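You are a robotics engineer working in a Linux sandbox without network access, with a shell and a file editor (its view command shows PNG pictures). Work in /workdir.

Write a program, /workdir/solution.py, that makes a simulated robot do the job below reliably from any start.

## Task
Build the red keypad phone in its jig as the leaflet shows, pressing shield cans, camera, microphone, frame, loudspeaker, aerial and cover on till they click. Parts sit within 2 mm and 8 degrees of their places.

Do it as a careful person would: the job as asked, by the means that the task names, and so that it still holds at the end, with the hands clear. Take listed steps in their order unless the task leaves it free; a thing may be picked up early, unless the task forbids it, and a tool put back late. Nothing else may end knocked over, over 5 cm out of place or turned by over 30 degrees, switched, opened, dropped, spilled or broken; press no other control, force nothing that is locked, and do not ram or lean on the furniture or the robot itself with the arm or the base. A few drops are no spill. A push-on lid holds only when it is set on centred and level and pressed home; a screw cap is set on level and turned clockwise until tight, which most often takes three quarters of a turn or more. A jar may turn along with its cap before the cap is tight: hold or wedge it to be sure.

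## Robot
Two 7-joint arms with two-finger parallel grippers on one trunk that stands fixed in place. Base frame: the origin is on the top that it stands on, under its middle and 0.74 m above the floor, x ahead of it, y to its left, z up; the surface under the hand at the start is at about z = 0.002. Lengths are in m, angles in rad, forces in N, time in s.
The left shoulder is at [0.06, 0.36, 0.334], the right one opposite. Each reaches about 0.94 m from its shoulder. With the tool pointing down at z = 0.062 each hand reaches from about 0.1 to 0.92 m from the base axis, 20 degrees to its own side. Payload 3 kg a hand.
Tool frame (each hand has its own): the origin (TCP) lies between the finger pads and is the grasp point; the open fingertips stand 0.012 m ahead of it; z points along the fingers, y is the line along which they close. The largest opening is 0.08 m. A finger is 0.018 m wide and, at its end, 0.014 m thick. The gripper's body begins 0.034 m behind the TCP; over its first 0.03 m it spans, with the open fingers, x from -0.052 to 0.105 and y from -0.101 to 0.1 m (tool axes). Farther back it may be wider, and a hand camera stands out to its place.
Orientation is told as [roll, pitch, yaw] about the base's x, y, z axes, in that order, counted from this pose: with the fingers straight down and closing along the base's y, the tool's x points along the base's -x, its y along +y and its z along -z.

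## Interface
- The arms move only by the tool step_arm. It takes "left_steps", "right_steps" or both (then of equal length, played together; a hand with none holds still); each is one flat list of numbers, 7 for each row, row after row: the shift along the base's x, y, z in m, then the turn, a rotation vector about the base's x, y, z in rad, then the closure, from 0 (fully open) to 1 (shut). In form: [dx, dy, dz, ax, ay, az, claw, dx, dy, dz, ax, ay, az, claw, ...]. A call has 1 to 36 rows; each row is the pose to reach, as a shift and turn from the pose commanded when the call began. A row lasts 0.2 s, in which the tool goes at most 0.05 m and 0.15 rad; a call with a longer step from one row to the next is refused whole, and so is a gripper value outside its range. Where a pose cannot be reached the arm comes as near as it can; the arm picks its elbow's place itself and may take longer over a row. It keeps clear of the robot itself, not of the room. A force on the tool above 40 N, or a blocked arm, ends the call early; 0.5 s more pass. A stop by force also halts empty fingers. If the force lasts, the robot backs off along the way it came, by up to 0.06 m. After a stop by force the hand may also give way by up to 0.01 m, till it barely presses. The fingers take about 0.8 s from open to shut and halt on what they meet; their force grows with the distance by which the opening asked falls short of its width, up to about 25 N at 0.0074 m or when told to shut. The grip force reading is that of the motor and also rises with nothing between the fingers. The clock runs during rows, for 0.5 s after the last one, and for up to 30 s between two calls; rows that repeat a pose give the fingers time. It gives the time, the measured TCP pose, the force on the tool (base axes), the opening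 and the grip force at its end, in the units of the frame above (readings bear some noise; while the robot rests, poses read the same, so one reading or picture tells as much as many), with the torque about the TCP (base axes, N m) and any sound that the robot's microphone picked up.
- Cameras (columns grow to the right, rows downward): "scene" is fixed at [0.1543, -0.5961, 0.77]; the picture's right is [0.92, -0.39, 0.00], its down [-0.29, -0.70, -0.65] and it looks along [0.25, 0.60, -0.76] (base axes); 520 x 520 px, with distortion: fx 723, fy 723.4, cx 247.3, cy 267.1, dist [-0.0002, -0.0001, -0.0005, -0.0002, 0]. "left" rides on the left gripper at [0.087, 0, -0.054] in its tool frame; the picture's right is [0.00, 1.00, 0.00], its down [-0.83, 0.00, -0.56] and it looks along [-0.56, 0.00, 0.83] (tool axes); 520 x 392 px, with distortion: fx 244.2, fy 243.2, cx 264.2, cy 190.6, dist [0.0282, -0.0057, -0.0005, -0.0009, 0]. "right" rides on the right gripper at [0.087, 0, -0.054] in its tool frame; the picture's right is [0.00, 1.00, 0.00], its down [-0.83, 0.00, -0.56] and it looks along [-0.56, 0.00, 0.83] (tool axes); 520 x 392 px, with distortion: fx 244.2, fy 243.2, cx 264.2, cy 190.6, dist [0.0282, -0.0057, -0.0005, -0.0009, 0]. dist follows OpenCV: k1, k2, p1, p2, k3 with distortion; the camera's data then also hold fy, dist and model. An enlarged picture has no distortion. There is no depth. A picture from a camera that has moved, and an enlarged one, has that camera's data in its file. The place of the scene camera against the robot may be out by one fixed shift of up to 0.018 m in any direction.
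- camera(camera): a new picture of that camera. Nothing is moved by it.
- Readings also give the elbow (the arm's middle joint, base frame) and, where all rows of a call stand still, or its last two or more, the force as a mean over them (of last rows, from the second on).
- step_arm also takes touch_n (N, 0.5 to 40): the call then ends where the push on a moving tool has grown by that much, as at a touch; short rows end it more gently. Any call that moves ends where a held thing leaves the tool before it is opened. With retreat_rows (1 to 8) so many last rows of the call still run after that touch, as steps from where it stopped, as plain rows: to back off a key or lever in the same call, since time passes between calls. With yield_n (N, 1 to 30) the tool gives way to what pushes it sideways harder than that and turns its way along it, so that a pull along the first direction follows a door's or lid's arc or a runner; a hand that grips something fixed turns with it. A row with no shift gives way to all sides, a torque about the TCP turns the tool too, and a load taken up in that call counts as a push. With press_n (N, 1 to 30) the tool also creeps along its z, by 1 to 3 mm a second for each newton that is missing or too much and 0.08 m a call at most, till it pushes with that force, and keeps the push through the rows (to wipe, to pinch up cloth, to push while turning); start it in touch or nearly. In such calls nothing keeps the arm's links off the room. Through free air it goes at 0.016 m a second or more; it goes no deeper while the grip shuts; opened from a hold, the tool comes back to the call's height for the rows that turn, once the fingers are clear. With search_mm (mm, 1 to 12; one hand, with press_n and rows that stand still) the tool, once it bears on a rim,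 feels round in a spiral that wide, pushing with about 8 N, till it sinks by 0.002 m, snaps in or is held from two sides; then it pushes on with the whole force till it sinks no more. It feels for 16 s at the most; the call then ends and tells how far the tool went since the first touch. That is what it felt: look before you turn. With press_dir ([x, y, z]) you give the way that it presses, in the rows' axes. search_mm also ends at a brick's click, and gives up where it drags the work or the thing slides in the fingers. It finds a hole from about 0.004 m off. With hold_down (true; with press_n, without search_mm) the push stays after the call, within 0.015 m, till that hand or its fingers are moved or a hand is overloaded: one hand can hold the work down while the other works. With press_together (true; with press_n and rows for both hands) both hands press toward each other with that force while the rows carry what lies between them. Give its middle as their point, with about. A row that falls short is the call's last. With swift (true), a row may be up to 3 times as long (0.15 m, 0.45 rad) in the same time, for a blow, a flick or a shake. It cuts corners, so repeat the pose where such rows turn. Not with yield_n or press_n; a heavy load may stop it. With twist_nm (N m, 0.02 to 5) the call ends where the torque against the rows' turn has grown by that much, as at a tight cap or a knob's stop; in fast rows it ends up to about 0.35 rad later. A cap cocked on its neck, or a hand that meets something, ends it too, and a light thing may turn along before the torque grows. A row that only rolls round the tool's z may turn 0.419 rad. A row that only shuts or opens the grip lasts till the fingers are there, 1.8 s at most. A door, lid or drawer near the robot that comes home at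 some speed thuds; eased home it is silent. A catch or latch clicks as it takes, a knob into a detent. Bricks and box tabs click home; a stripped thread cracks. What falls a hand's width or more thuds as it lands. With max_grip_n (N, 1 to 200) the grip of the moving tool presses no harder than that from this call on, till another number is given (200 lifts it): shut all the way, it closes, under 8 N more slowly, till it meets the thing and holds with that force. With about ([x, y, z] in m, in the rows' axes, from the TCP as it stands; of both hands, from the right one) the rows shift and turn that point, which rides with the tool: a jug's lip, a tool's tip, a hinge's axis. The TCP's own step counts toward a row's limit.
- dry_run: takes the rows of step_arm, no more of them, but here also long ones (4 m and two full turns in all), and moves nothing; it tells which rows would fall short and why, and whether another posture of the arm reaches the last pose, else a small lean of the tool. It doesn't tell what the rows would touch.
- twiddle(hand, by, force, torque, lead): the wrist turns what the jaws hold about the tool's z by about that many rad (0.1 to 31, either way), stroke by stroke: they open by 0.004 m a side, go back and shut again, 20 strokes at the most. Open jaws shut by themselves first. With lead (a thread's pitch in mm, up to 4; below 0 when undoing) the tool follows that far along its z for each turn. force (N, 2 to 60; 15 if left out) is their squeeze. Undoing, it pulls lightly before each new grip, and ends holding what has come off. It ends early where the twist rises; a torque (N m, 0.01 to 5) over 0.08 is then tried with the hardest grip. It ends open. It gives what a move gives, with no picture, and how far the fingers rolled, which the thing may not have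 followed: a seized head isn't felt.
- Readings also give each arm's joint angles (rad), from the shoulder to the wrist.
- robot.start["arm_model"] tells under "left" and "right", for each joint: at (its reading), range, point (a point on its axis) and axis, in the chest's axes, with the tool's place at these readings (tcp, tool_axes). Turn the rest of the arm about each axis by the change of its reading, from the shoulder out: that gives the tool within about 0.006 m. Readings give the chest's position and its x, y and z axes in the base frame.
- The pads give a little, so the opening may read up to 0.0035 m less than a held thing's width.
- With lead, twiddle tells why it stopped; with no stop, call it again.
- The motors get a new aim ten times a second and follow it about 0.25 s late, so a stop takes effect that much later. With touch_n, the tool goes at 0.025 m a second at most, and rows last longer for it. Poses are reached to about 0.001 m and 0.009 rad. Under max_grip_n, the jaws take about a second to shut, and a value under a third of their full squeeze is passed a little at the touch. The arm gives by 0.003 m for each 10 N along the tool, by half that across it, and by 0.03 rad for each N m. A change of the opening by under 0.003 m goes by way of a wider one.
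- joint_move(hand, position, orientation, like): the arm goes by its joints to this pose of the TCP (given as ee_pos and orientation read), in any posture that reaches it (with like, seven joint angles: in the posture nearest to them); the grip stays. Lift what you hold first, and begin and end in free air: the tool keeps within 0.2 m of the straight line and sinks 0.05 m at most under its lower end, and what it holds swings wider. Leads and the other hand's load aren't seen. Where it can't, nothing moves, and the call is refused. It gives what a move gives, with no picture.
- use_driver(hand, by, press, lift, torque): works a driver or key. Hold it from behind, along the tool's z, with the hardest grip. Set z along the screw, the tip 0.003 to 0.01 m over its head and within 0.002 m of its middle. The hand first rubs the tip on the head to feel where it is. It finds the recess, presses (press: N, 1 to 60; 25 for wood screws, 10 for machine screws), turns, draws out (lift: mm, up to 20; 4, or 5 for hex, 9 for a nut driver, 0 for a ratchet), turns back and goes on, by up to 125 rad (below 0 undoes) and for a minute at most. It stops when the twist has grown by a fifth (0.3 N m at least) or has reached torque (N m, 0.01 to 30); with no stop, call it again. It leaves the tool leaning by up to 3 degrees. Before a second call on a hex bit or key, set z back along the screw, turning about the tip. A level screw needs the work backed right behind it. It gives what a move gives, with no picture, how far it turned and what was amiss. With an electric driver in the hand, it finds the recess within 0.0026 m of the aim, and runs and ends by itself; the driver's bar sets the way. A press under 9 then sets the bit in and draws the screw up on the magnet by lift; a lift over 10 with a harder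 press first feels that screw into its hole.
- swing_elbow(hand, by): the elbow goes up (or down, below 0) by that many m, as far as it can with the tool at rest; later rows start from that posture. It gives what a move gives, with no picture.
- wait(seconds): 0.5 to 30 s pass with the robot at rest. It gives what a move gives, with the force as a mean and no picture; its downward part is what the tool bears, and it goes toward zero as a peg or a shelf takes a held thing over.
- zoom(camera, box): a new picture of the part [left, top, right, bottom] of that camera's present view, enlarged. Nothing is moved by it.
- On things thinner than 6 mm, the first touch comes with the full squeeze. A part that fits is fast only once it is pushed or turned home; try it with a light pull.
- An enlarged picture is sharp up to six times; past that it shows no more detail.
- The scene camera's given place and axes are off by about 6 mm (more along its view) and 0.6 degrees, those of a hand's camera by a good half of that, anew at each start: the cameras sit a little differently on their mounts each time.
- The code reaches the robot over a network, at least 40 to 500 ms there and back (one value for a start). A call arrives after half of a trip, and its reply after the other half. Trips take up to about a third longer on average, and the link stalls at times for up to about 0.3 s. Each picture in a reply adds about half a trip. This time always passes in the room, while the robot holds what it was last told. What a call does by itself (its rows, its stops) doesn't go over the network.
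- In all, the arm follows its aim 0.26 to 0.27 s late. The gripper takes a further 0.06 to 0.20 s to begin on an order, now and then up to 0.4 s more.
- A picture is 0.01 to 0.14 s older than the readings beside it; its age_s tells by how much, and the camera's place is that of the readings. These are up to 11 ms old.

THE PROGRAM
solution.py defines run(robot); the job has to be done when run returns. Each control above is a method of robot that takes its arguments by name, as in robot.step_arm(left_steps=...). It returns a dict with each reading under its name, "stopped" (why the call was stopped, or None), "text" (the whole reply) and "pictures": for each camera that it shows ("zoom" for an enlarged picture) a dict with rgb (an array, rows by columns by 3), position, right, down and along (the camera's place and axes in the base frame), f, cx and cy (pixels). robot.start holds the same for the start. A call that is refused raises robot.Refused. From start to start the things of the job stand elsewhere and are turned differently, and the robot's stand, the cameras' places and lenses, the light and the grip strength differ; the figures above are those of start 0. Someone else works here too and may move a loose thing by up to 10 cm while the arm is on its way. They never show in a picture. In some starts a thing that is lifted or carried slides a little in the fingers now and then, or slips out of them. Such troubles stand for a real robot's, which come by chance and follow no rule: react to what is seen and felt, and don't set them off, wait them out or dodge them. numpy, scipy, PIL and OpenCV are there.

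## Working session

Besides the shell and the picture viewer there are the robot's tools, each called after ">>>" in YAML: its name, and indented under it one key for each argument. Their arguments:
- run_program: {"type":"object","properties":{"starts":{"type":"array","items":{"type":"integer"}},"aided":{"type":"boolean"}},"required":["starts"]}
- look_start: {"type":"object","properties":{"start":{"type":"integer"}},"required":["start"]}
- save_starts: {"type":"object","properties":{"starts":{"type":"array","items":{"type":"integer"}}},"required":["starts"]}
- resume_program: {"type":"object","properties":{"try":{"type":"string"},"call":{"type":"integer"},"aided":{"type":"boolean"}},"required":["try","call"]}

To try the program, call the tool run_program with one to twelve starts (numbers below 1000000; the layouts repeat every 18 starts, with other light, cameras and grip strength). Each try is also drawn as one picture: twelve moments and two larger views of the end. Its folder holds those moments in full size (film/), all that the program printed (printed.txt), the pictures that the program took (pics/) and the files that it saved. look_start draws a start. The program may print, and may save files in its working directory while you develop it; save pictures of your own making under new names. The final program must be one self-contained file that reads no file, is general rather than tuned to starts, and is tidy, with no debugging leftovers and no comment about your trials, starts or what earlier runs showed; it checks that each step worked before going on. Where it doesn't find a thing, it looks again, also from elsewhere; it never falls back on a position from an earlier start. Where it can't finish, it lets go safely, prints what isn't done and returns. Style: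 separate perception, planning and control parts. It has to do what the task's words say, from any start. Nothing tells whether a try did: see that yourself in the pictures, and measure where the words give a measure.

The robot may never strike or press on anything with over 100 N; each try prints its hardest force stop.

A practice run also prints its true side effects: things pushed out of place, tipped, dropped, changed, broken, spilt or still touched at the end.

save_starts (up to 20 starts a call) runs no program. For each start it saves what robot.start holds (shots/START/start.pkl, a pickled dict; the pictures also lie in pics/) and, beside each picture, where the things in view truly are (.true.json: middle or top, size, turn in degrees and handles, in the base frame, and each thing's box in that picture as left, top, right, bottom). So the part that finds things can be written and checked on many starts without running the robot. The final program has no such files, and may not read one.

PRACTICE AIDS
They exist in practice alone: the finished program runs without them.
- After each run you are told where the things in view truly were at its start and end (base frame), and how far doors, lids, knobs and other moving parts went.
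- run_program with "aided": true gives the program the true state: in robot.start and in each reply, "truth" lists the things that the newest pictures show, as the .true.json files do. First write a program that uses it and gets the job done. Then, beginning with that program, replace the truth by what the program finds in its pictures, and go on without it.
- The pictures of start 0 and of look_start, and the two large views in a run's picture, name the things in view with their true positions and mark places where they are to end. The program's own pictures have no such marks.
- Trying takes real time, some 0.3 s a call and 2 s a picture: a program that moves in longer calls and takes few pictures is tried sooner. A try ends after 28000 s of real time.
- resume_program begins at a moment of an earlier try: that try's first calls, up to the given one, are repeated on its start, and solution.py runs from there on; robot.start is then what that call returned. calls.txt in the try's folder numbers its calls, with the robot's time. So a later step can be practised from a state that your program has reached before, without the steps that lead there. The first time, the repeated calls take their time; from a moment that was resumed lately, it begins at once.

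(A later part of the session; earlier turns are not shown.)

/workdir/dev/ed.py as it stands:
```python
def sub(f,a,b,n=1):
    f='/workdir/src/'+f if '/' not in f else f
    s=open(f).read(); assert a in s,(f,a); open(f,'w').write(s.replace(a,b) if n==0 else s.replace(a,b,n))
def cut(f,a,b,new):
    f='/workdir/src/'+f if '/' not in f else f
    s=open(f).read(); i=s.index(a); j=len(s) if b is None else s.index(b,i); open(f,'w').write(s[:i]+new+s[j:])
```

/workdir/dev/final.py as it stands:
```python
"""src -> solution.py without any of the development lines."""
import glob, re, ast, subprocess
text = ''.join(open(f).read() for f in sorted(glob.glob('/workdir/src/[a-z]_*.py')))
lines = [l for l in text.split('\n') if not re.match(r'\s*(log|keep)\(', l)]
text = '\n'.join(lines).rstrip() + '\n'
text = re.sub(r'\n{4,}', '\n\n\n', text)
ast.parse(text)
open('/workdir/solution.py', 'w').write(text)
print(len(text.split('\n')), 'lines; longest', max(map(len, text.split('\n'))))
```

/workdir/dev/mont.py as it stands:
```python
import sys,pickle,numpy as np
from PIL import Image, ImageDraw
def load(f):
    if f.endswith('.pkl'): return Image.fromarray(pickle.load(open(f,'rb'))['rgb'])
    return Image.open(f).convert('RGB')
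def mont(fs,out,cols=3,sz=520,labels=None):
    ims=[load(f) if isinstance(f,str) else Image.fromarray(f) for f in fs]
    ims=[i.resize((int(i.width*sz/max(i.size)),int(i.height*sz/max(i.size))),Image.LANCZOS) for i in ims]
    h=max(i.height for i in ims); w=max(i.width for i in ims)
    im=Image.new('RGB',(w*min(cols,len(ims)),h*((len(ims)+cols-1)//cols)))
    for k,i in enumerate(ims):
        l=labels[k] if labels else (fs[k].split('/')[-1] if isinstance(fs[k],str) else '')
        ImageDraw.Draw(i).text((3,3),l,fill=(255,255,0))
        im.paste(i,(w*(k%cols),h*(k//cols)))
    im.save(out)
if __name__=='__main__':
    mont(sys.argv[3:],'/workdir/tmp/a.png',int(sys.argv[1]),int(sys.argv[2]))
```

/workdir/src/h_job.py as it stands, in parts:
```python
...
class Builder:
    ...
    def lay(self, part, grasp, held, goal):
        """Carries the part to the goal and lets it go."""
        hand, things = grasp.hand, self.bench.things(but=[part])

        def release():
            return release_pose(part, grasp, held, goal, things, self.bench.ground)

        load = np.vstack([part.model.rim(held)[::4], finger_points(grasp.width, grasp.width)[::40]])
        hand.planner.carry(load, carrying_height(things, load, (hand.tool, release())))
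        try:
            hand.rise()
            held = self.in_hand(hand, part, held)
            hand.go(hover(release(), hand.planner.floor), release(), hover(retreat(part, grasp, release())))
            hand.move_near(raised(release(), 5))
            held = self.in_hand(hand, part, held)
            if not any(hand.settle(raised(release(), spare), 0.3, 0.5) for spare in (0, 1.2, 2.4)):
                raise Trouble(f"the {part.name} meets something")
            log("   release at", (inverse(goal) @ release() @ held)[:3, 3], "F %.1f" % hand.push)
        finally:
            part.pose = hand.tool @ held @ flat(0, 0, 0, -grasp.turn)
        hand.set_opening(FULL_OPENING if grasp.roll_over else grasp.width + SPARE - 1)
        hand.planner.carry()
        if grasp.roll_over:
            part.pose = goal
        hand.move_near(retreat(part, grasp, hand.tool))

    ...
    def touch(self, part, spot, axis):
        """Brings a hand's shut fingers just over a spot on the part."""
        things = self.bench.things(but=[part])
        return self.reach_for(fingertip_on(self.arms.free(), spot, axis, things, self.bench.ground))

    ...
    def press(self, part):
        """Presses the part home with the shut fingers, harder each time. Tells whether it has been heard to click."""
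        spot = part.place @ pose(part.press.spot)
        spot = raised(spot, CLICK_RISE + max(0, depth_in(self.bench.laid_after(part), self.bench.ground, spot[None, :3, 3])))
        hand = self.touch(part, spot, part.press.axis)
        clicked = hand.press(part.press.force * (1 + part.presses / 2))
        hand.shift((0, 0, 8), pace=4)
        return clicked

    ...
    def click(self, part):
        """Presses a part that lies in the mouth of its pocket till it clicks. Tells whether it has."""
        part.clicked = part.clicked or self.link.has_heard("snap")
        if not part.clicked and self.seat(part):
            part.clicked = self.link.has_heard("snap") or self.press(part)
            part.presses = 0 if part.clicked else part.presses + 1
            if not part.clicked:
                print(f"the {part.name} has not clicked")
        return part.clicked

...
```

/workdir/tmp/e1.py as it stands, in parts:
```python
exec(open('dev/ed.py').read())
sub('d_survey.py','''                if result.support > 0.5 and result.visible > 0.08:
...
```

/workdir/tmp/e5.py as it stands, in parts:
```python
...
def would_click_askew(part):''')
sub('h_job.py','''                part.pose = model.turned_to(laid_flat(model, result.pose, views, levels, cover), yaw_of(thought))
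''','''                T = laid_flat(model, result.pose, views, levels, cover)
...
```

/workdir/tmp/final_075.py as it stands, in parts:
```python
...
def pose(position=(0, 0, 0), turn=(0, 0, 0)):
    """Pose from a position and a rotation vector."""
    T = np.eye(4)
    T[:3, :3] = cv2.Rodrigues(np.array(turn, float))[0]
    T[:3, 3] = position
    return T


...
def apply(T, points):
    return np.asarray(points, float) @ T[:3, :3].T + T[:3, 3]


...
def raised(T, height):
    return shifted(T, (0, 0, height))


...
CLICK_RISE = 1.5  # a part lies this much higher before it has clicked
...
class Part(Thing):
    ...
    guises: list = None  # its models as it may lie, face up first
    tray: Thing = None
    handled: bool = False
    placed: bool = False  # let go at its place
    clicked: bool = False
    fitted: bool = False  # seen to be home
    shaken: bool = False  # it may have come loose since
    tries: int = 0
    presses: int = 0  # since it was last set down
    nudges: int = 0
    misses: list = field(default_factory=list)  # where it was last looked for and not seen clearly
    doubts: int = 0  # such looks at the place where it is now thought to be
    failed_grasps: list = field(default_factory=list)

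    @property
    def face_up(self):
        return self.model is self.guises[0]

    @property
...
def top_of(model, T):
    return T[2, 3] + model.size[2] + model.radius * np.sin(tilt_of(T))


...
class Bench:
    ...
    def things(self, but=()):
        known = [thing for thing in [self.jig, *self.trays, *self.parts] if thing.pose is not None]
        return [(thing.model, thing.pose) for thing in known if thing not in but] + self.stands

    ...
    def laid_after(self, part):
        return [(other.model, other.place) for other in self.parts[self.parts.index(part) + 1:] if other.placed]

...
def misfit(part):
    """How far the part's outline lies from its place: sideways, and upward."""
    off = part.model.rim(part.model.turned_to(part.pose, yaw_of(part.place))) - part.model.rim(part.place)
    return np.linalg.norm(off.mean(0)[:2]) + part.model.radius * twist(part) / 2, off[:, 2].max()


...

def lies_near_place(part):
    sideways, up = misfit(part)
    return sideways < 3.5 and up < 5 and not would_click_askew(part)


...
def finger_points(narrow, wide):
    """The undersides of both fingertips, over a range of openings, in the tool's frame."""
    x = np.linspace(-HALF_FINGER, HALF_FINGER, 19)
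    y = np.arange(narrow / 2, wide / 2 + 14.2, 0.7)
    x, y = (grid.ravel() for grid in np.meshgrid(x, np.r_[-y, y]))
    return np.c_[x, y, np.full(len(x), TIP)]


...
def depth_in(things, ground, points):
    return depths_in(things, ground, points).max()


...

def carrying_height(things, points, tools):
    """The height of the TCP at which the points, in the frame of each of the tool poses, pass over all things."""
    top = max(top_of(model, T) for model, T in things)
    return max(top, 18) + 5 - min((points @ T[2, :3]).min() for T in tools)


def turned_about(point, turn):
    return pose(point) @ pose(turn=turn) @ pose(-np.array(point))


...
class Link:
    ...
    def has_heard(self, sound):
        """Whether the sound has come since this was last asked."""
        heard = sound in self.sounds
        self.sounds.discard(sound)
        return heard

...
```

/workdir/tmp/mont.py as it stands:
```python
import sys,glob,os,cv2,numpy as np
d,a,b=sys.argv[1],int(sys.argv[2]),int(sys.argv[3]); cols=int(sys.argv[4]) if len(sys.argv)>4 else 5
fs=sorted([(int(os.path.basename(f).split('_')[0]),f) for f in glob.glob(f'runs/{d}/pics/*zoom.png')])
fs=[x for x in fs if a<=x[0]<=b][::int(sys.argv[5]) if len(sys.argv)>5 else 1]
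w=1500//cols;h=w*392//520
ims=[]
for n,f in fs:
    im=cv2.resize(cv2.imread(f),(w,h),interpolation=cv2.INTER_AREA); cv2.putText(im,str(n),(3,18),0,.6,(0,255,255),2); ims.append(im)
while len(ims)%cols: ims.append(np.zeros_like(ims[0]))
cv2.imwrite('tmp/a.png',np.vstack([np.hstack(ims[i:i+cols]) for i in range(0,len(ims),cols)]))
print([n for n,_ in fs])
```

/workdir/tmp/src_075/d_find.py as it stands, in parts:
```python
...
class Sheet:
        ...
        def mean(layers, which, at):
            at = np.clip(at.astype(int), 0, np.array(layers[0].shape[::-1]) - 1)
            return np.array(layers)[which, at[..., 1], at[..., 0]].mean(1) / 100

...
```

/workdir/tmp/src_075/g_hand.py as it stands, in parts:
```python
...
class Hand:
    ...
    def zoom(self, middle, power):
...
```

```bash
cd /workdir && python - <<'E'
exec(open('dev/ed.py').read())
import glob
def find(t): return [f for f in glob.glob('/workdir/src/*.py') if t in open(f).read()][0]
f=find('def carrying_height')
cut(f,'def carrying_height','def turned_about','''def carrying_height(part, things, points, tools):
    """The height of the TCP at which the points, in the frame of each of the tool poses, pass over all things.

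    A long part goes higher: its ends may dip, and if it slips out the fingers must not drag it along.
    """
    top = max(top_of(model, T) for model, T in things)
    berth = 5 + part.model.size[2] * (part.model.radius > 60)
    return max(top, 18) + berth - min((points @ T[2, :3]).min() for T in tools)


''')
sub('h_job.py','carrying_height(things,','carrying_height(part, things,')
sub(find('    presses: int = 0'),'    nudges: int = 0\n','    bottomed: bool = False  # the latest of them went down to where the part is home\n    nudges: int = 0\n')
sub(find('def lies_near_place'),'def lies_near_place','''def lies_past_catch(part):
    """Whether a part whose click was not heard is home all the same: pressed right down, it stays there, centred."""
    return part.presses > 0 and part.bottomed and max(misfit(part)) < 1.1


def lies_near_place''')
sub('h_job.py','''        spot = part.place @ pose(part.press.spot)
        spot = raised(spot, CLICK_RISE + max(0, depth_in(self.bench.laid_after(part), self.bench.ground, spot[None, :3, 3])))
        hand = self.touch(part, spot, part.press.axis)
        clicked = hand.press(part.press.force * (1 + part.presses / 2))
''','''        spot = part.place @ pose(part.press.spot)
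        buried = max(0, depth_in(self.bench.laid_after(part), self.bench.ground, spot[None, :3, 3]))
        hand = self.touch(part, raised(spot, CLICK_RISE + buried), part.press.axis)
        clicked = hand.press(part.press.force * (1 + part.presses / 2))
        part.bottomed = apply(hand.tool, finger_points(0, 0))[:, 2].min() < spot[2, 3] + 1
''')
sub('h_job.py','self.link.has_heard("snap") or self.press(part)','self.link.has_heard("snap") or lies_past_catch(part) or self.press(part)')
sub('h_job.py','''print(f"the {part.name} has not clicked")''','''print(f"the {part.name} has not been heard to click")''')
E
python dev/final.py; python -m py_compile solution.py; diff tmp/final_075.py solution.py
for d in runs/07[34]_start*; do grep RESULT $d/printed.txt | grep -E "cover|frame|can|camera|microphone|speaker|aerial" | sed -E 's/ *RESULT ([a-zA-Z ]*) \[.*misfit ([-0-9.]*) ([-0-9.]*).*/\1,\2,\3/' | tac | awk -F, '!s[$1]++'; done | awk -F, '{a[$1]=a[$1]" "($2>$3?$2:$3)} END{for(k in a)print k":"a[k]}'
```

```text
2974 lines; longest 135
452a453
>     bottomed: bool = False  # the latest of them went down to where the part is home
1310a1312,1316
> def lies_past_catch(part):
>     """Whether a part whose click was not heard is home all the same: pressed right down, it stays there, centred."""
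>     return part.presses > 0 and part.bottomed and max(misfit(part)) < 1.1
> 
> 
1737,1738c1743,1747
< def carrying_height(things, points, tools):
<     """The height of the TCP at which the points, in the frame of each of the tool poses, pass over all things."""
---
> def carrying_height(part, things, points, tools):
>     """The height of the TCP at which the points, in the frame of each of the tool poses, pass over all things.
> 
>     A long part goes higher: its ends may dip, and if it slips out the fingers must not drag it along.
>     """
1740c1749,1750
<     return max(top, 18) + 5 - min((points @ T[2, :3]).min() for T in tools)
---
>     berth = 5 + part.model.size[2] * (part.model.radius > 60)
>     return max(top, 18) + berth - min((points @ T[2, :3]).min() for T in tools)
2690c2700
<         hand.planner.carry(load, carrying_height(things, load, (hand.tool, release())))
---
>         hand.planner.carry(load, carrying_height(part, things, load, (hand.tool, release())))
2887,2888c2897,2898
<         spot = raised(spot, CLICK_RISE + max(0, depth_in(self.bench.laid_after(part), self.bench.ground, spot[None, :3, 3])))
<         hand = self.touch(part, spot, part.press.axis)
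---
>         buried = max(0, depth_in(self.bench.laid_after(part), self.bench.ground, spot[None, :3, 3]))
>         hand = self.touch(part, raised(spot, CLICK_RISE + buried), part.press.axis)
2889a2900
>         part.bottomed = apply(hand.tool, finger_points(0, 0))[:, 2].min() < spot[2, 3] + 1
2910c2921
<             part.clicked = self.link.has_heard("snap") or self.press(part)
---
>             part.clicked = self.link.has_heard("snap") or lies_past_catch(part) or self.press(part)
2913c2924
<                 print(f"the {part.name} has not clicked")
---
>                 print(f"the {part.name} has not been heard to click")
camera: 0.36 0.75 0.56 0.52 0.64 0.27 0.35 0.14 0.27 0.90 0.59 0.38
loudspeaker: 0.52 0.40 0.22 0.26 0.48 0.23 0.39 0.17 0.51 0.57 0.34 0.33
back cover: 1.56 1.07 0.22 0.65 0.77 0.22 0.31 0.68 0.68 0.72 0.34 0.38
small shield can: 0.17 0.17 0.28 0.22 0.27 0.13 0.07 0.18 0.16 0.24 0.15 0.32
microphone: 0.32 0.49 0.62 0.36 0.72 0.33 0.47 0.41 0.59 0.90 0.78 0.42
inner frame: 1.73 0.70 0.28 0.32 0.63 1.23 0.54 1.20 0.75 1.16 0.42 0.62
aerial: 0.69 0.32 0.83 0.20 0.83 0.41 0.14 0.28 0.59 0.36 0.13 0.20
large shield can: 0.21 0.16 0.25 0.14 0.23 0.30 0.10 0.25 0.11 0.22 0.21 0.34
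```

```bash
cd /workdir && python - <<'E'
exec(open('dev/ed.py').read())
import glob
def find(t): return [f for f in glob.glob('/workdir/src/*.py') if t in open(f).read()][0]
sub(find('def lies_past_catch'),'max(misfit(part)) < 1.1\n','max(misfit(part)) < 1.1 + 0.2 * min(part.nudges, 2)\n')
E
python dev/final.py; python -m py_compile solution.py; cp solution.py tmp/final_077.py; cp -r src tmp/src_077
```

```text
2974 lines; longest 135
```

>>> run_program:
  starts: [105,109,95,97,101,104]
  aided: false

```text
start 105: the program ran to its end; ended at 1065 s after 901 calls; force stops 0; side effects: none; picture: runs/077_start105/film.png
truly, at the start (base frame, m): front shell middle [0.477, 0.355, 0.006], turned -90.0 degrees; keypad middle [0.276, 0.206, 0.015], turned -69.0 degrees; display middle [0.251, 0.282, 0.015], turned -76.0 degrees; earpiece middle [0.342, -0.071, 0.015], turned -85.0 degrees; circuit board middle [0.225, 0.36, 0.015], turned -70.0 degrees; vibration motor middle [0.303, -0.167, 0.015], turned -85.0 degrees; earphone jack middle [0.307, -0.211, 0.016], turned -85.0 degrees; torch module middle [0.248, -0.077, 0.016], turned -85.0 degrees; sim card middle [0.258, -0.202, 0.013], turned -85.0 degrees; phone battery middle [0.117, -0.06, 0.004], turned 140.0 degrees; large shield can middle [0.395, -0.013, 0.01], turned -9.0 degrees; small shield can middle [0.349, -0.165, 0.012], turned -85.0 degrees; phone camera middle [0.353, -0.207, 0.016], turned -85.0 degrees; inner frame middle [0.408, 0.21, 0.005], turned -5.0 degrees; round loudspeaker middle [0.299, -0.117, 0.016], turned -85.0 degrees; aerial middle [0.253, -0.139, 0.015], turned -85.0 degrees
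truly, at the end (base frame, m): front shell middle [0.315, 0.07, 0.016], turned -90.0 degrees; back cover middle [0.315, 0.07, 0.025], turned -90.0 degrees; microscope head middle [0.315, -0.685, 0.054], turned -6.0 degrees; microscope base middle [0.345, -0.545, 0.019], turned -90.0 degrees
The phone is built.

start 109: the program ran to its end; ended at 1150 s after 1148 calls; force stops 0; side effects: none; picture: runs/077_start109/film.png
truly, at the start (base frame, m): front shell middle [0.519, 0.313, 0.006], turned 101.0 degrees; keypad middle [0.148, 0.08, 0.015], turned -116.0 degrees; display middle [0.188, 0.15, 0.014], turned -123.0 degrees; earpiece middle [0.356, -0.1, 0.015], turned -89.0 degrees; circuit board middle [0.228, 0.222, 0.015], turned -117.0 degrees; vibration motor middle [0.311, -0.193, 0.015], turned -89.0 degrees; earphone jack middle [0.311, -0.237, 0.016], turned -89.0 degrees; torch module middle [0.262, -0.099, 0.016], turned -89.0 degrees; sim card middle [0.261, -0.226, 0.016], turned -87.0 degrees; phone battery middle [0.144, -0.097, 0.004], turned 80.0 degrees; large shield can middle [0.246, -0.237, 0.01], turned 130.0 degrees; small shield can middle [0.357, -0.194, 0.012], turned -89.0 degrees; phone camera middle [0.357, -0.236, 0.016], turned -89.0 degrees; microphone middle [0.31, -0.097, 0.014], turned -89.0 degrees; inner frame middle [0.453, 0.111, 0.005], turned 149.0 degrees; round loudspeaker middle [0.31, -0.143, 0.016], turned -89.0 degrees
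truly, at the end (base frame, m): front shell middle [0.315, 0.02, 0.016], turned -90.0 degrees; inner frame middle [0.315, 0.02, 0.022], turned -90.0 degrees; back cover middle [0.315, 0.02, 0.025], turned -90.0 degrees; pillar middle [0.395, -0.445, 0.086], turned -90.0 degrees; gooseneck light middle [0.335, -0.454, 0.048], turned -90.0 degrees; gooseneck light middle [0.275, -0.454, 0.048], turned -90.0 degrees; peg rack middle [0.335, -0.445, 0.013], turned -90.0 degrees; clamp knob middle [0.365, -0.35, 0.014], turned -90.0 degrees; eyecup middle [0.485, -0.43, 0.012], turned -90.0 degrees; eyecup middle [0.485, -0.505, 0.012], turned -90.0 degrees; stage plate middle [0.275, -0.35, 0.006], turned -90.0 degrees; microscope base middle [0.345, -0.595, 0.019], turned -90.0 degrees
the microphone has not gone into its place
The phone is built.

start 95: the program ran to its end; ended at 1250 s after 1016 calls; force stops 0; side effects: none; picture: runs/077_start95/film.png
truly, at the start (base frame, m): front shell middle [0.429, 0.303, 0.006], turned 15.0 degrees; keypad middle [0.242, 0.151, 0.015], turned -78.0 degrees; display middle [0.23, 0.23, 0.015], turned -85.0 degrees; earpiece middle [0.33, -0.128, 0.015], turned -88.0 degrees; circuit board middle [0.218, 0.311, 0.015], turned -79.0 degrees; vibration motor middle [0.288, -0.221, 0.015], turned -88.0 degrees; earphone jack middle [0.29, -0.265, 0.016], turned -88.0 degrees; torch module middle [0.236, -0.13, 0.016], turned -88.0 degrees; sim card middle [0.241, -0.255, 0.013], turned -88.0 degrees; phone battery middle [0.43, -0.266, 0.006], turned -170.0 degrees; large shield can middle [0.318, 0.12, 0.006], turned -166.0 degrees; small shield can middle [0.334, -0.222, 0.012], turned -88.0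 degrees; phone camera middle [0.335, -0.263, 0.016], turned -88.0 degrees; inner frame middle [0.44, 0.125, 0.005], turned -19.0 degrees; round loudspeaker middle [0.286, -0.171, 0.016], turned -88.0 degrees; aerial middle [0.238, -0.191, 0.015], turned -88.0 degrees
truly, at the end (base frame, m): front shell middle [0.315, 0.02, 0.016], turned -90.0 degrees; inner frame middle [0.315, 0.02, 0.022], turned -90.0 degrees; back cover middle [0.315, 0.02, 0.025], turned -90.0 degrees; microscope head middle [0.315, -0.735, 0.054], turned -6.0 degrees; gooseneck light middle [0.275, -0.453, 0.048], turned -90.0 degrees; microscope base middle [0.345, -0.595, 0.019], turned -90.0 degrees; pillar middle [0.395, -0.445, 0.086], turned -90.0 degrees; gooseneck light middle [0.335, -0.453, 0.048], turned -90.0 degrees
stopped (right hand): the held thing left the tool; the commanded pose is now the measured one
stopped (left hand): the held thing left the tool; the commanded pose is now the measured one
the small shield can has not gone into its place
the SIM card has moved
The phone is built.

start 97: the program ran to its end; ended at 1528 s after 1107 calls; force stops 0; side effects: none; picture: runs/077_start97/film.png
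truly, at the start (base frame, m): front shell middle [0.424, 0.7, 0.006], turned 90.0 degrees; earpiece middle [0.364, 0.31, 0.015], turned -100.0 degrees; circuit board middle [0.242, 0.667, 0.015], turned -115.0 degrees; vibration motor middle [0.303, 0.227, 0.015], turned -100.0 degrees; earphone jack middle [0.296, 0.184, 0.016], turned -100.0 degrees; torch module middle [0.272, 0.328, 0.016], turned -100.0 degrees; sim card middle [0.25, 0.204, 0.013], turned -100.0 degrees; phone battery middle [0.438, 0.218, 0.006], turned 12.0 degrees; large shield can middle [0.142, 0.276, 0.001], turned 36.0 degrees; small shield can middle [0.348, 0.217, 0.012], turned -100.0 degrees; phone camera middle [0.341, 0.176, 0.016], turned -100.0 degrees; microphone middle [0.319, 0.321, 0.014], turned -100.0 degrees; inner frame middle [0.382, 0.562, 0.005], turned 15.0 degrees; round loudspeaker middle [0.312, 0.276, 0.016], turned -100.0 degrees; aerial middle [0.261, 0.267, 0.015], turned -100.0 degrees; back cover middle [0.454, 0.361, 0.008], turned 0.0 degrees
truly, at the end (base frame, m): front shell middle [0.315, 0.42, 0.016], turned -90.0 degrees; earpiece middle [0.37, 0.42, 0.015], turned -90.0 degrees; circuit board middle [0.315, 0.42, 0.019], turned -90.0 degrees; vibration motor middle [0.335, 0.406, 0.024], turned -92.0 degrees; earphone jack middle [0.367, 0.436, 0.025], turned -90.0 degrees; torch module middle [0.369, 0.405, 0.025], turned -90.0 degrees; sim card middle [0.293, 0.42, 0.021], turned -90.0 degrees; phone battery middle [0.296, 0.42, 0.026], turned -90.0 degrees; small shield can middle [0.344, 0.407, 0.02], turned -88.0 degrees; phone camera middle [0.365, 0.42, 0.021], turned -90.0 degrees; microphone middle [0.262, 0.406, 0.02], turned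 -90.0 degrees; inner frame middle [0.315, 0.42, 0.022], turned -90.0 degrees; round loudspeaker middle [0.341, 0.428, 0.025], turned -90.0 degrees; aerial middle [0.26, 0.42, 0.024], turned -91.0 degrees; back cover middle [0.315, 0.42, 0.025], turned -90.0 degrees
The phone is built.

start 101: the program ran to its end; ended at 1078 s after 978 calls; force stops 0; side effects: none; picture: runs/077_start101/film.png
truly, at the start (base frame, m): front shell middle [0.484, 0.356, 0.006], turned -133.0 degrees; keypad middle [0.239, 0.184, 0.015], turned -103.0 degrees; display middle [0.261, 0.261, 0.015], turned -110.0 degrees; earpiece middle [0.318, -0.105, 0.015], turned -112.0 degrees; circuit board middle [0.283, 0.339, 0.015], turned -104.0 degrees; vibration motor middle [0.24, -0.172, 0.015], turned -112.0 degrees; earphone jack middle [0.224, -0.213, 0.016], turned -112.0 degrees; torch module middle [0.232, -0.067, 0.016], turned -112.0 degrees; sim card middle [0.184, -0.184, 0.013], turned -112.0 degrees; phone battery middle [0.416, -0.224, 0.006], turned 123.0 degrees; large shield can middle [0.356, 0.06, 0.013], turned 72.0 degrees; small shield can middle [0.282, -0.192, 0.012], turned -112.0 degrees; phone camera middle [0.266, -0.23, 0.016], turned -112.0 degrees; inner frame middle [0.427, 0.101, 0.005], turned 8.0 degrees; round loudspeaker middle [0.259, -0.126, 0.016], turned -112.0 degrees; aerial middle [0.208, -0.124, 0.015], turned -112.0 degrees
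truly, at the end (base frame, m): front shell middle [0.315, 0.02, 0.016], turned -90.0 degrees; back cover middle [0.315, 0.02, 0.025], turned -90.0 degrees; microscope head middle [0.315, -0.735, 0.054], turned -6.0 degrees; gooseneck light middle [0.275, -0.453, 0.048], turned -90.0 degrees; microscope base middle [0.345, -0.595, 0.019], turned -90.0 degrees; pillar middle [0.395, -0.445, 0.086], turned -90.0 degrees; gooseneck light middle [0.335, -0.453, 0.048], turned -90.0 degrees
The phone is built.

start 104: the program ran to its end; ended at 1203 s after 1057 calls; force stops 0; side effects: none; picture: runs/077_start104/film.png
truly, at the start (base frame, m): front shell middle [0.492, 0.318, 0.006], turned -97.0 degrees; keypad middle [0.29, 0.162, 0.015], turned -58.0 degrees; display middle [0.251, 0.232, 0.015], turned -65.0 degrees; earpiece middle [0.292, -0.099, 0.015], turned -64.0 degrees; circuit board middle [0.211, 0.303, 0.015], turned -59.0 degrees; earphone jack middle [0.311, -0.241, 0.016], turned -64.0 degrees; torch module middle [0.207, -0.138, 0.016], turned -64.0 degrees; sim card middle [0.262, -0.251, 0.013], turned -64.0 degrees; phone battery middle [0.464, -0.271, 0.006], turned 19.0 degrees; large shield can middle [0.254, -0.11, 0.011], turned 7.0 degrees; small shield can middle [0.334, -0.183, 0.012], turned -64.0 degrees; inner frame middle [0.473, 0.177, 0.005], turned 151.0 degrees; round loudspeaker middle [0.269, -0.156, 0.016], turned -64.0 degrees; aerial middle [0.234, -0.194, 0.015], turned -64.0 degrees; back cover middle [0.432, -0.123, 0.008], turned 179.0 degrees; leaflet middle [0.641, 0.014, 0.135], turned -90.0 degrees
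truly, at the end (base frame, m): front shell middle [0.315, 0.02, 0.016], turned -90.0 degrees; inner frame middle [0.315, 0.02, 0.022], turned -90.0 degrees; back cover middle [0.315, 0.02, 0.025], turned -90.0 degrees; microscope head middle [0.315, -0.735, 0.054], turned -6.0 degrees; gooseneck light middle [0.275, -0.454, 0.048], turned -90.0 degrees; microscope base middle [0.345, -0.595, 0.019], turned -90.0 degrees; pillar middle [0.395, -0.445, 0.086], turned -90.0 degrees; gooseneck light middle [0.335, -0.454, 0.048], turned -90.0 degrees
the left hand does not get there
stopped (left hand): the held thing left the tool; the commanded pose is now the measured one
stopped (left hand): the held thing left the tool; the commanded pose is now the measured one
The phone is built.
```

```bash
cd /workdir; cat > tmp/inside.py <<'E'
import sys,glob,os,cv2,json,numpy as np
rows=[]
for d in sorted(glob.glob(f'runs/{sys.argv[1]}_start*')):
    fs=sorted([(int(os.path.basename(f).split('_')[0]),f) for f in glob.glob(f'{d}/pics/*zoom.png')])
    pick=None
    for n,f in fs[::-1]:
        j=json.load(open(f[:-3]+'json'))
        if j['position'][2]<0.15: continue
        im=cv2.imread(f).astype(float); b,g,r=np.moveaxis(im[40:-40,60:-60],-1,0)
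        bat=((b>1.3*g)&(g>1.1*r)&(b>45)&(b<170)).mean(); red=((r>1.8*g)&(r>50)).mean()
        if bat>0.035 and red<0.09: pick=(n,f); break
    col=[]
    for n,f in (pick or fs[0],fs[-1]):
        im=cv2.resize(cv2.imread(f),(500,377),interpolation=cv2.INTER_AREA); cv2.putText(im,f'{d[9:]} {n}',(3,18),0,.6,(0,255,255),2); col.append(im)
    col[1]=np.pad(cv2.resize(col[1],(250,188),interpolation=cv2.INTER_AREA),((0,0),(125,125),(0,0)))
    rows.append(np.vstack(col))
while len(rows)%3: rows.append(np.zeros_like(rows[0]))
cv2.imwrite('tmp/a.png',np.vstack([np.hstack(rows[i:i+3]) for i in range(0,len(rows),3)]))
E
python tmp/inside.py 077; cmp solution.py tmp/final_077.py
```

```text
(no output)
```

View /workdir/tmp/a.png

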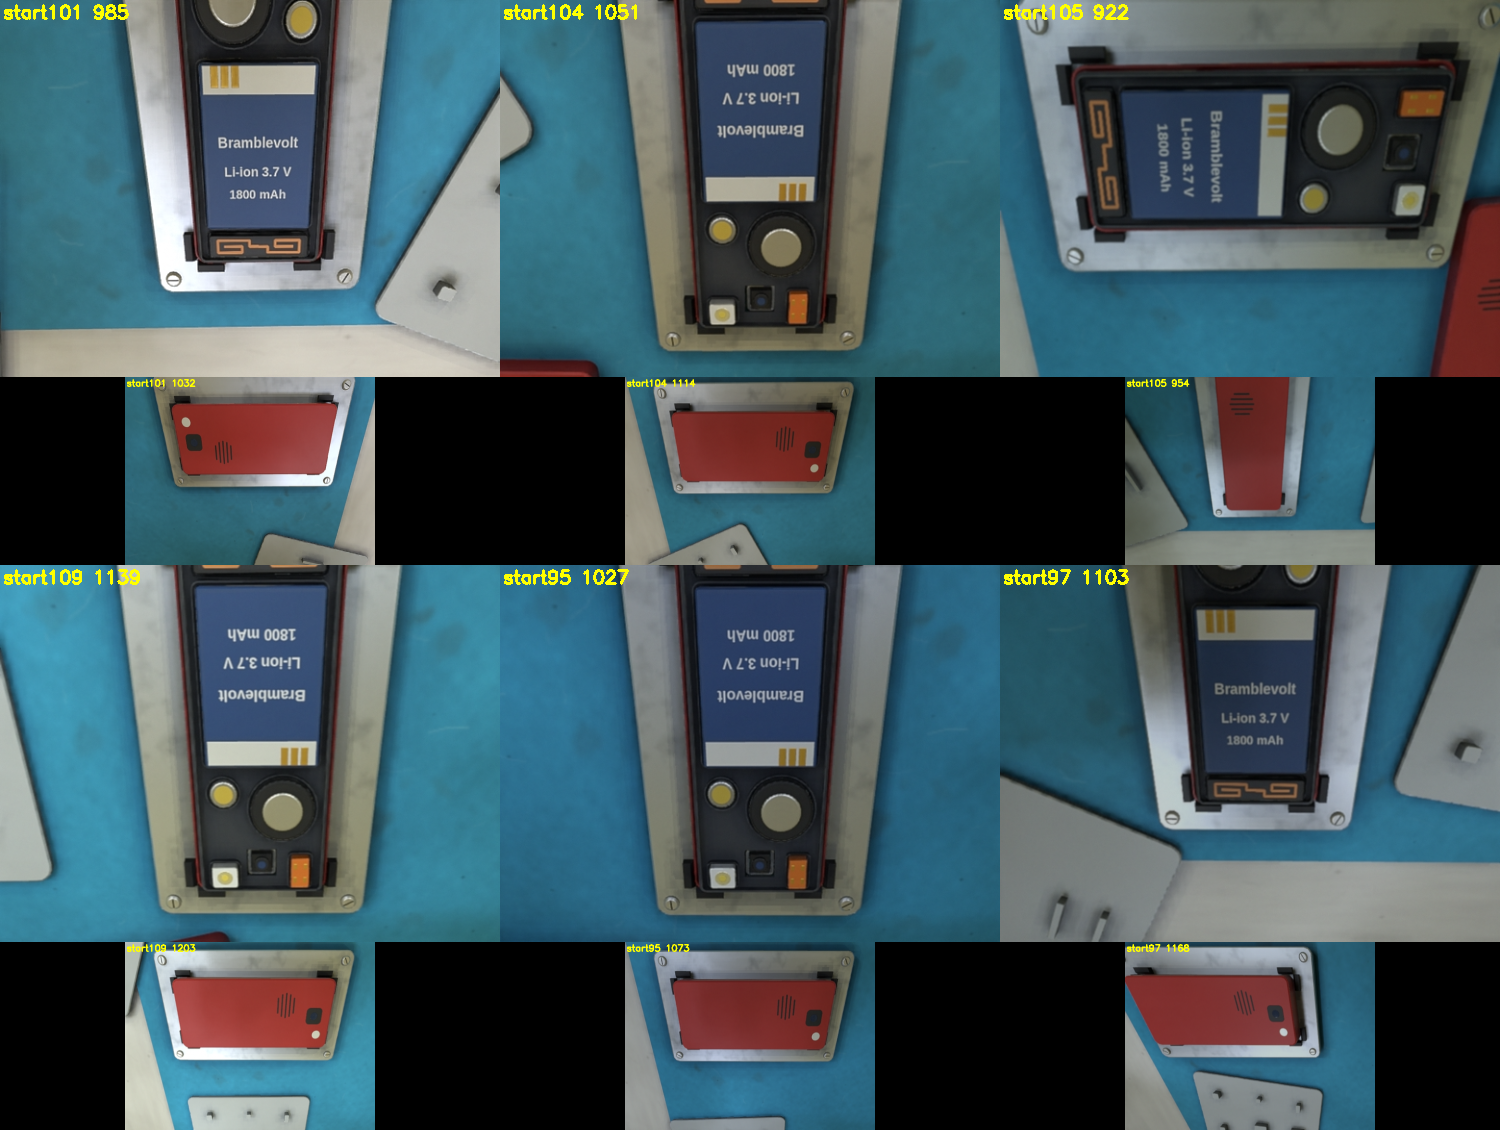

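>>> run_program:
  starts: [111,112,114,116,117,120]
  aided: false

```text
start 111: the program ran to its end; ended at 1440 s after 1112 calls; force stops 0; side effects: none; picture: runs/078_start111/film.png
truly, at the start (base frame, m): front shell middle [0.453, 0.382, 0.006], turned 11.0 degrees; keypad middle [0.282, 0.15, 0.015], turned -60.0 degrees; display middle [0.245, 0.221, 0.015], turned -67.0 degrees; earpiece middle [0.302, -0.124, 0.015], turned -85.0 degrees; circuit board middle [0.208, 0.294, 0.015], turned -61.0 degrees; vibration motor middle [0.264, -0.22, 0.015], turned -85.0 degrees; earphone jack middle [0.267, -0.264, 0.016], turned -85.0 degrees; torch module middle [0.208, -0.13, 0.016], turned -85.0 degrees; sim card middle [0.218, -0.256, 0.013], turned -85.0 degrees; phone battery middle [0.152, -0.051, 0.004], turned 109.0 degrees; large shield can middle [0.473, 0.094, 0.007], turned -105.0 degrees; small shield can middle [0.31, -0.218, 0.012], turned -85.0 degrees; phone camera middle [0.313, -0.26, 0.016], turned -85.0 degrees; inner frame middle [0.469, 0.106, 0.005], turned -3.0 degrees; round loudspeaker middle [0.259, -0.17, 0.016], turned -85.0 degrees; aerial middle [0.213, -0.192, 0.015], turned -85.0 degrees
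truly, at the end (base frame, m): front shell middle [0.315, 0.02, 0.016], turned -90.0 degrees; large shield can middle [0.344, 0.03, 0.02], turned -90.0 degrees; inner frame middle [0.315, 0.02, 0.022], turned -90.0 degrees; back cover middle [0.315, 0.02, 0.025], turned -90.0 degrees; microscope head middle [0.315, -0.735, 0.054], turned -6.0 degrees; gooseneck light middle [0.275, -0.454, 0.048], turned -90.0 degrees; microscope base middle [0.345, -0.595, 0.019], turned -90.0 degrees; pillar middle [0.395, -0.445, 0.086], turned -90.0 degrees; gooseneck light middle [0.335, -0.454, 0.048], turned -90.0 degrees
The phone is built.

start 112: the program ran to its end; ended at 1461 s after 1124 calls; force stops 0; side effects: none; picture: runs/078_start112/film.png
truly, at the start (base frame, m): front shell middle [0.452, 0.708, 0.006], turned 133.0 degrees; earpiece middle [0.193, 0.27, 0.015], turned -75.0 degrees; vibration motor middle [0.172, 0.169, 0.015], turned -75.0 degrees; earphone jack middle [0.183, 0.126, 0.016], turned -75.0 degrees; torch module middle [0.101, 0.248, 0.016], turned -75.0 degrees; sim card middle [0.133, 0.126, 0.013], turned -75.0 degrees; phone battery middle [0.443, 0.084, 0.006], turned -72.0 degrees; large shield can middle [0.144, 0.09, 0.006], turned -41.0 degrees; small shield can middle [0.217, 0.179, 0.012], turned -75.0 degrees; phone camera middle [0.227, 0.138, 0.016], turned -75.0 degrees; inner frame middle [0.38, 0.409, 0.005], turned 7.0 degrees; round loudspeaker middle [0.159, 0.217, 0.016], turned -75.0 degrees; aerial middle [0.117, 0.188, 0.015], turned -75.0 degrees; back cover middle [0.398, 0.231, 0.008], turned -8.0 degrees; pillar middle [0.345, -0.095, 0.086], turned -90.0 degrees; eyecup middle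 [0.435, -0.08, 0.012], turned -90.0 degrees
truly, at the end (base frame, m): front shell middle [0.265, 0.37, 0.016], turned -90.0 degrees; phone battery middle [0.246, 0.37, 0.026], turned -90.0 degrees; inner frame middle [0.265, 0.37, 0.022], turned -90.0 degrees; back cover middle [0.265, 0.37, 0.025], turned -90.0 degrees; focus bracket middle [0.31, -0.506, 0.025], turned -84.0 degrees
the left hand does not get there
The phone is built.

start 114: the program ran to its end; ended at 1143 s after 1002 calls; force stops 0; side effects: none; picture: runs/078_start114/film.png
truly, at the start (base frame, m): front shell middle [0.448, 0.298, 0.006], turned 145.0 degrees; keypad middle [0.279, 0.132, 0.015], turned -85.0 degrees; display middle [0.276, 0.212, 0.015], turned -92.0 degrees; circuit board middle [0.272, 0.294, 0.015], turned -86.0 degrees; sim card middle [0.21, -0.245, 0.013], turned -88.0 degrees; phone battery middle [0.188, 0.0, 0.005], turned -140.0 degrees; large shield can middle [0.353, 0.184, 0.006], turned -15.0 degrees; inner frame middle [0.422, 0.127, 0.005], turned 7.0 degrees; round loudspeaker middle [0.256, -0.161, 0.016], turned -88.0 degrees; aerial middle [0.208, -0.181, 0.015], turned -88.0 degrees; back cover middle [0.427, -0.059, 0.008], turned -28.0 degrees; leaflet middle [0.611, -0.026, 0.135], turned -90.0 degrees; pillar middle [0.395, -0.445, 0.086], turned -90.0 degrees; clamp knob middle [0.365, -0.35, 0.014], turned -90.0 degrees; eyecup middle [0.485, -0.43, 0.012], turned -90.0 degrees; gooseneck light middle [0.335, -0.454, 0.048], turned -90.0 degrees
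truly, at the end (base frame, m): front shell middle [0.315, 0.02, 0.016], turned -90.0 degrees; inner frame middle [0.315, 0.02, 0.022], turned -90.0 degrees; back cover middle [0.315, 0.02, 0.025], turned -90.0 degrees; microscope head middle [0.315, -0.735, 0.054], turned -6.0 degrees; gooseneck light middle [0.275, -0.454, 0.048], turned -90.0 degrees; microscope base middle [0.345, -0.595, 0.019], turned -90.0 degrees; pillar middle [0.395, -0.445, 0.086], turned -90.0 degrees; gooseneck light middle [0.335, -0.454, 0.048], turned -90.0 degrees
The phone is built.

start 116: the program ran to its end; ended at 1074 s after 999 calls; force stops 0; side effects: none; picture: runs/078_start116/film.png
truly, at the start (base frame, m): front shell middle [0.418, 0.218, 0.006], turned -159.0 degrees; keypad middle [0.249, 0.145, 0.015], turned -77.0 degrees; display middle [0.235, 0.223, 0.015], turned -84.0 degrees; earpiece middle [0.322, -0.087, 0.015], turned -89.0 degrees; circuit board middle [0.221, 0.304, 0.015], turned -78.0 degrees; earphone jack middle [0.277, -0.223, 0.016], turned -89.0 degrees; torch module middle [0.228, -0.085, 0.016], turned -89.0 degrees; sim card middle [0.229, -0.211, 0.013], turned -89.0 degrees; phone battery middle [0.429, -0.207, 0.006], turned -78.0 degrees; large shield can middle [0.189, 0.149, 0.007], turned -142.0 degrees; small shield can middle [0.323, -0.18, 0.012], turned -89.0 degrees; phone camera middle [0.323, -0.222, 0.016], turned -89.0 degrees; inner frame middle [0.446, -0.096, 0.005], turned 7.0 degrees; round loudspeaker middle [0.277, -0.129, 0.016], turned -89.0 degrees; aerial middle [0.229, -0.147, 0.015], turned -89.0 degrees; back cover middle [0.489, -0.323, 0.008], turned -85.0 degrees
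truly, at the end (base frame, m): front shell middle [0.315, 0.02, 0.016], turned -90.0 degrees; inner frame middle [0.315, 0.02, 0.022], turned -90.0 degrees; back cover middle [0.315, 0.02, 0.025], turned -90.0 degrees; microscope head middle [0.315, -0.735, 0.054], turned -6.0 degrees; gooseneck light middle [0.275, -0.453, 0.048], turned -90.0 degrees; microscope base middle [0.345, -0.595, 0.019], turned -90.0 degrees; pillar middle [0.395, -0.445, 0.086], turned -90.0 degrees; gooseneck light middle [0.335, -0.453, 0.048], turned -90.0 degrees
stopped (left hand): the held thing left the tool; the commanded pose is now the measured one
The phone is built.

start 117: the program ran to its end; ended at 1199 s after 949 calls; force stops 0; side effects: none; picture: runs/078_start117/film.png
truly, at the start (base frame, m): front shell middle [0.509, 0.274, 0.006], turned 5.0 degrees; keypad middle [0.323, 0.146, 0.015], turned -73.0 degrees; display middle [0.304, 0.224, 0.015], turned -80.0 degrees; earpiece middle [0.227, -0.076, 0.015], turned -54.0 degrees; circuit board middle [0.284, 0.303, 0.015], turned -74.0 degrees; vibration motor middle [0.243, -0.177, 0.015], turned -54.0 degrees; earphone jack middle [0.269, -0.213, 0.016], turned -54.0 degrees; torch module middle [0.149, -0.129, 0.016], turned -54.0 degrees; sim card middle [0.223, -0.231, 0.013], turned -54.0 degrees; phone battery middle [0.394, -0.245, 0.006], turned 41.0 degrees; large shield can middle [0.496, 0.057, 0.01], turned -57.0 degrees; small shield can middle [0.282, -0.152, 0.012], turned -54.0 degrees; phone camera middle [0.306, -0.186, 0.016], turned -54.0 degrees; inner frame middle [0.485, 0.099, 0.005], turned -5.0 degrees; round loudspeaker middle [0.214, -0.137, 0.016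], turned -54.0 degrees; aerial middle [0.186, -0.179, 0.015], turned -54.0 degrees
truly, at the end (base frame, m): front shell middle [0.315, 0.02, 0.016], turned -90.0 degrees; large shield can middle [0.344, 0.029, 0.02], turned -90.0 degrees; inner frame middle [0.315, 0.02, 0.022], turned -90.0 degrees; back cover middle [0.315, 0.02, 0.025], turned -90.0 degrees; microscope head middle [0.315, -0.735, 0.054], turned -6.0 degrees; gooseneck light middle [0.275, -0.454, 0.048], turned -90.0 degrees; microscope base middle [0.345, -0.595, 0.019], turned -90.0 degrees; pillar middle [0.395, -0.445, 0.086], turned -90.0 degrees; gooseneck light middle [0.335, -0.454, 0.048], turned -90.0 degrees
The phone is built.

start 120: the program ran to its end; ended at 1378 s after 1024 calls; force stops 0; side effects: none; picture: runs/078_start120/film.png
truly, at the start (base frame, m): front shell middle [0.437, 0.563, 0.006], turned 0.0 degrees; keypad middle [0.228, 0.466, 0.015], turned -81.0 degrees; display middle [0.22, 0.546, 0.015], turned -88.0 degrees; earpiece middle [0.34, 0.245, 0.015], turned -86.0 degrees; circuit board middle [0.212, 0.627, 0.015], turned -82.0 degrees; vibration motor middle [0.3, 0.15, 0.015], turned -86.0 degrees; earphone jack middle [0.303, 0.106, 0.016], turned -86.0 degrees; torch module middle [0.246, 0.241, 0.016], turned -86.0 degrees; sim card middle [0.254, 0.115, 0.013], turned -86.0 degrees; phone battery middle [0.429, 0.096, 0.006], turned -30.0 degrees; large shield can middle [0.346, 0.367, 0.012], turned 102.0 degrees; small shield can middle [0.346, 0.151, 0.012], turned -86.0 degrees; phone camera middle [0.349, 0.109, 0.016], turned -86.0 degrees; microphone middle [0.294, 0.246, 0.014], turned -86.0 degrees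; inner frame middle [0.435, 0.413, 0.005], turned -13.0 degrees; round loudspeaker middle [0.297, 0.2, 0.016], turned -86.0 degrees
truly, at the end (base frame, m): front shell middle [0.315, 0.32, 0.016], turned -90.0 degrees; earpiece middle [0.369, 0.32, 0.015], turned -90.0 degrees; phone battery middle [0.296, 0.32, 0.026], turned -90.0 degrees; large shield can middle [0.343, 0.329, 0.02], turned -90.0 degrees; inner frame middle [0.315, 0.32, 0.022], turned -90.0 degrees; back cover middle [0.315, 0.32, 0.025], turned -90.0 degrees; microscope head middle [0.315, -0.435, 0.054], turned -6.0 degrees; focus bracket middle [0.36, -0.556, 0.025], turned -84.0 degrees
stopped (left hand): the held thing left the tool; the commanded pose is now the measured one
The phone is built.
```

```bash
cd /workdir; python tmp/inside.py 078; cmp solution.py tmp/final_077.py
```

```text
(no output)
```

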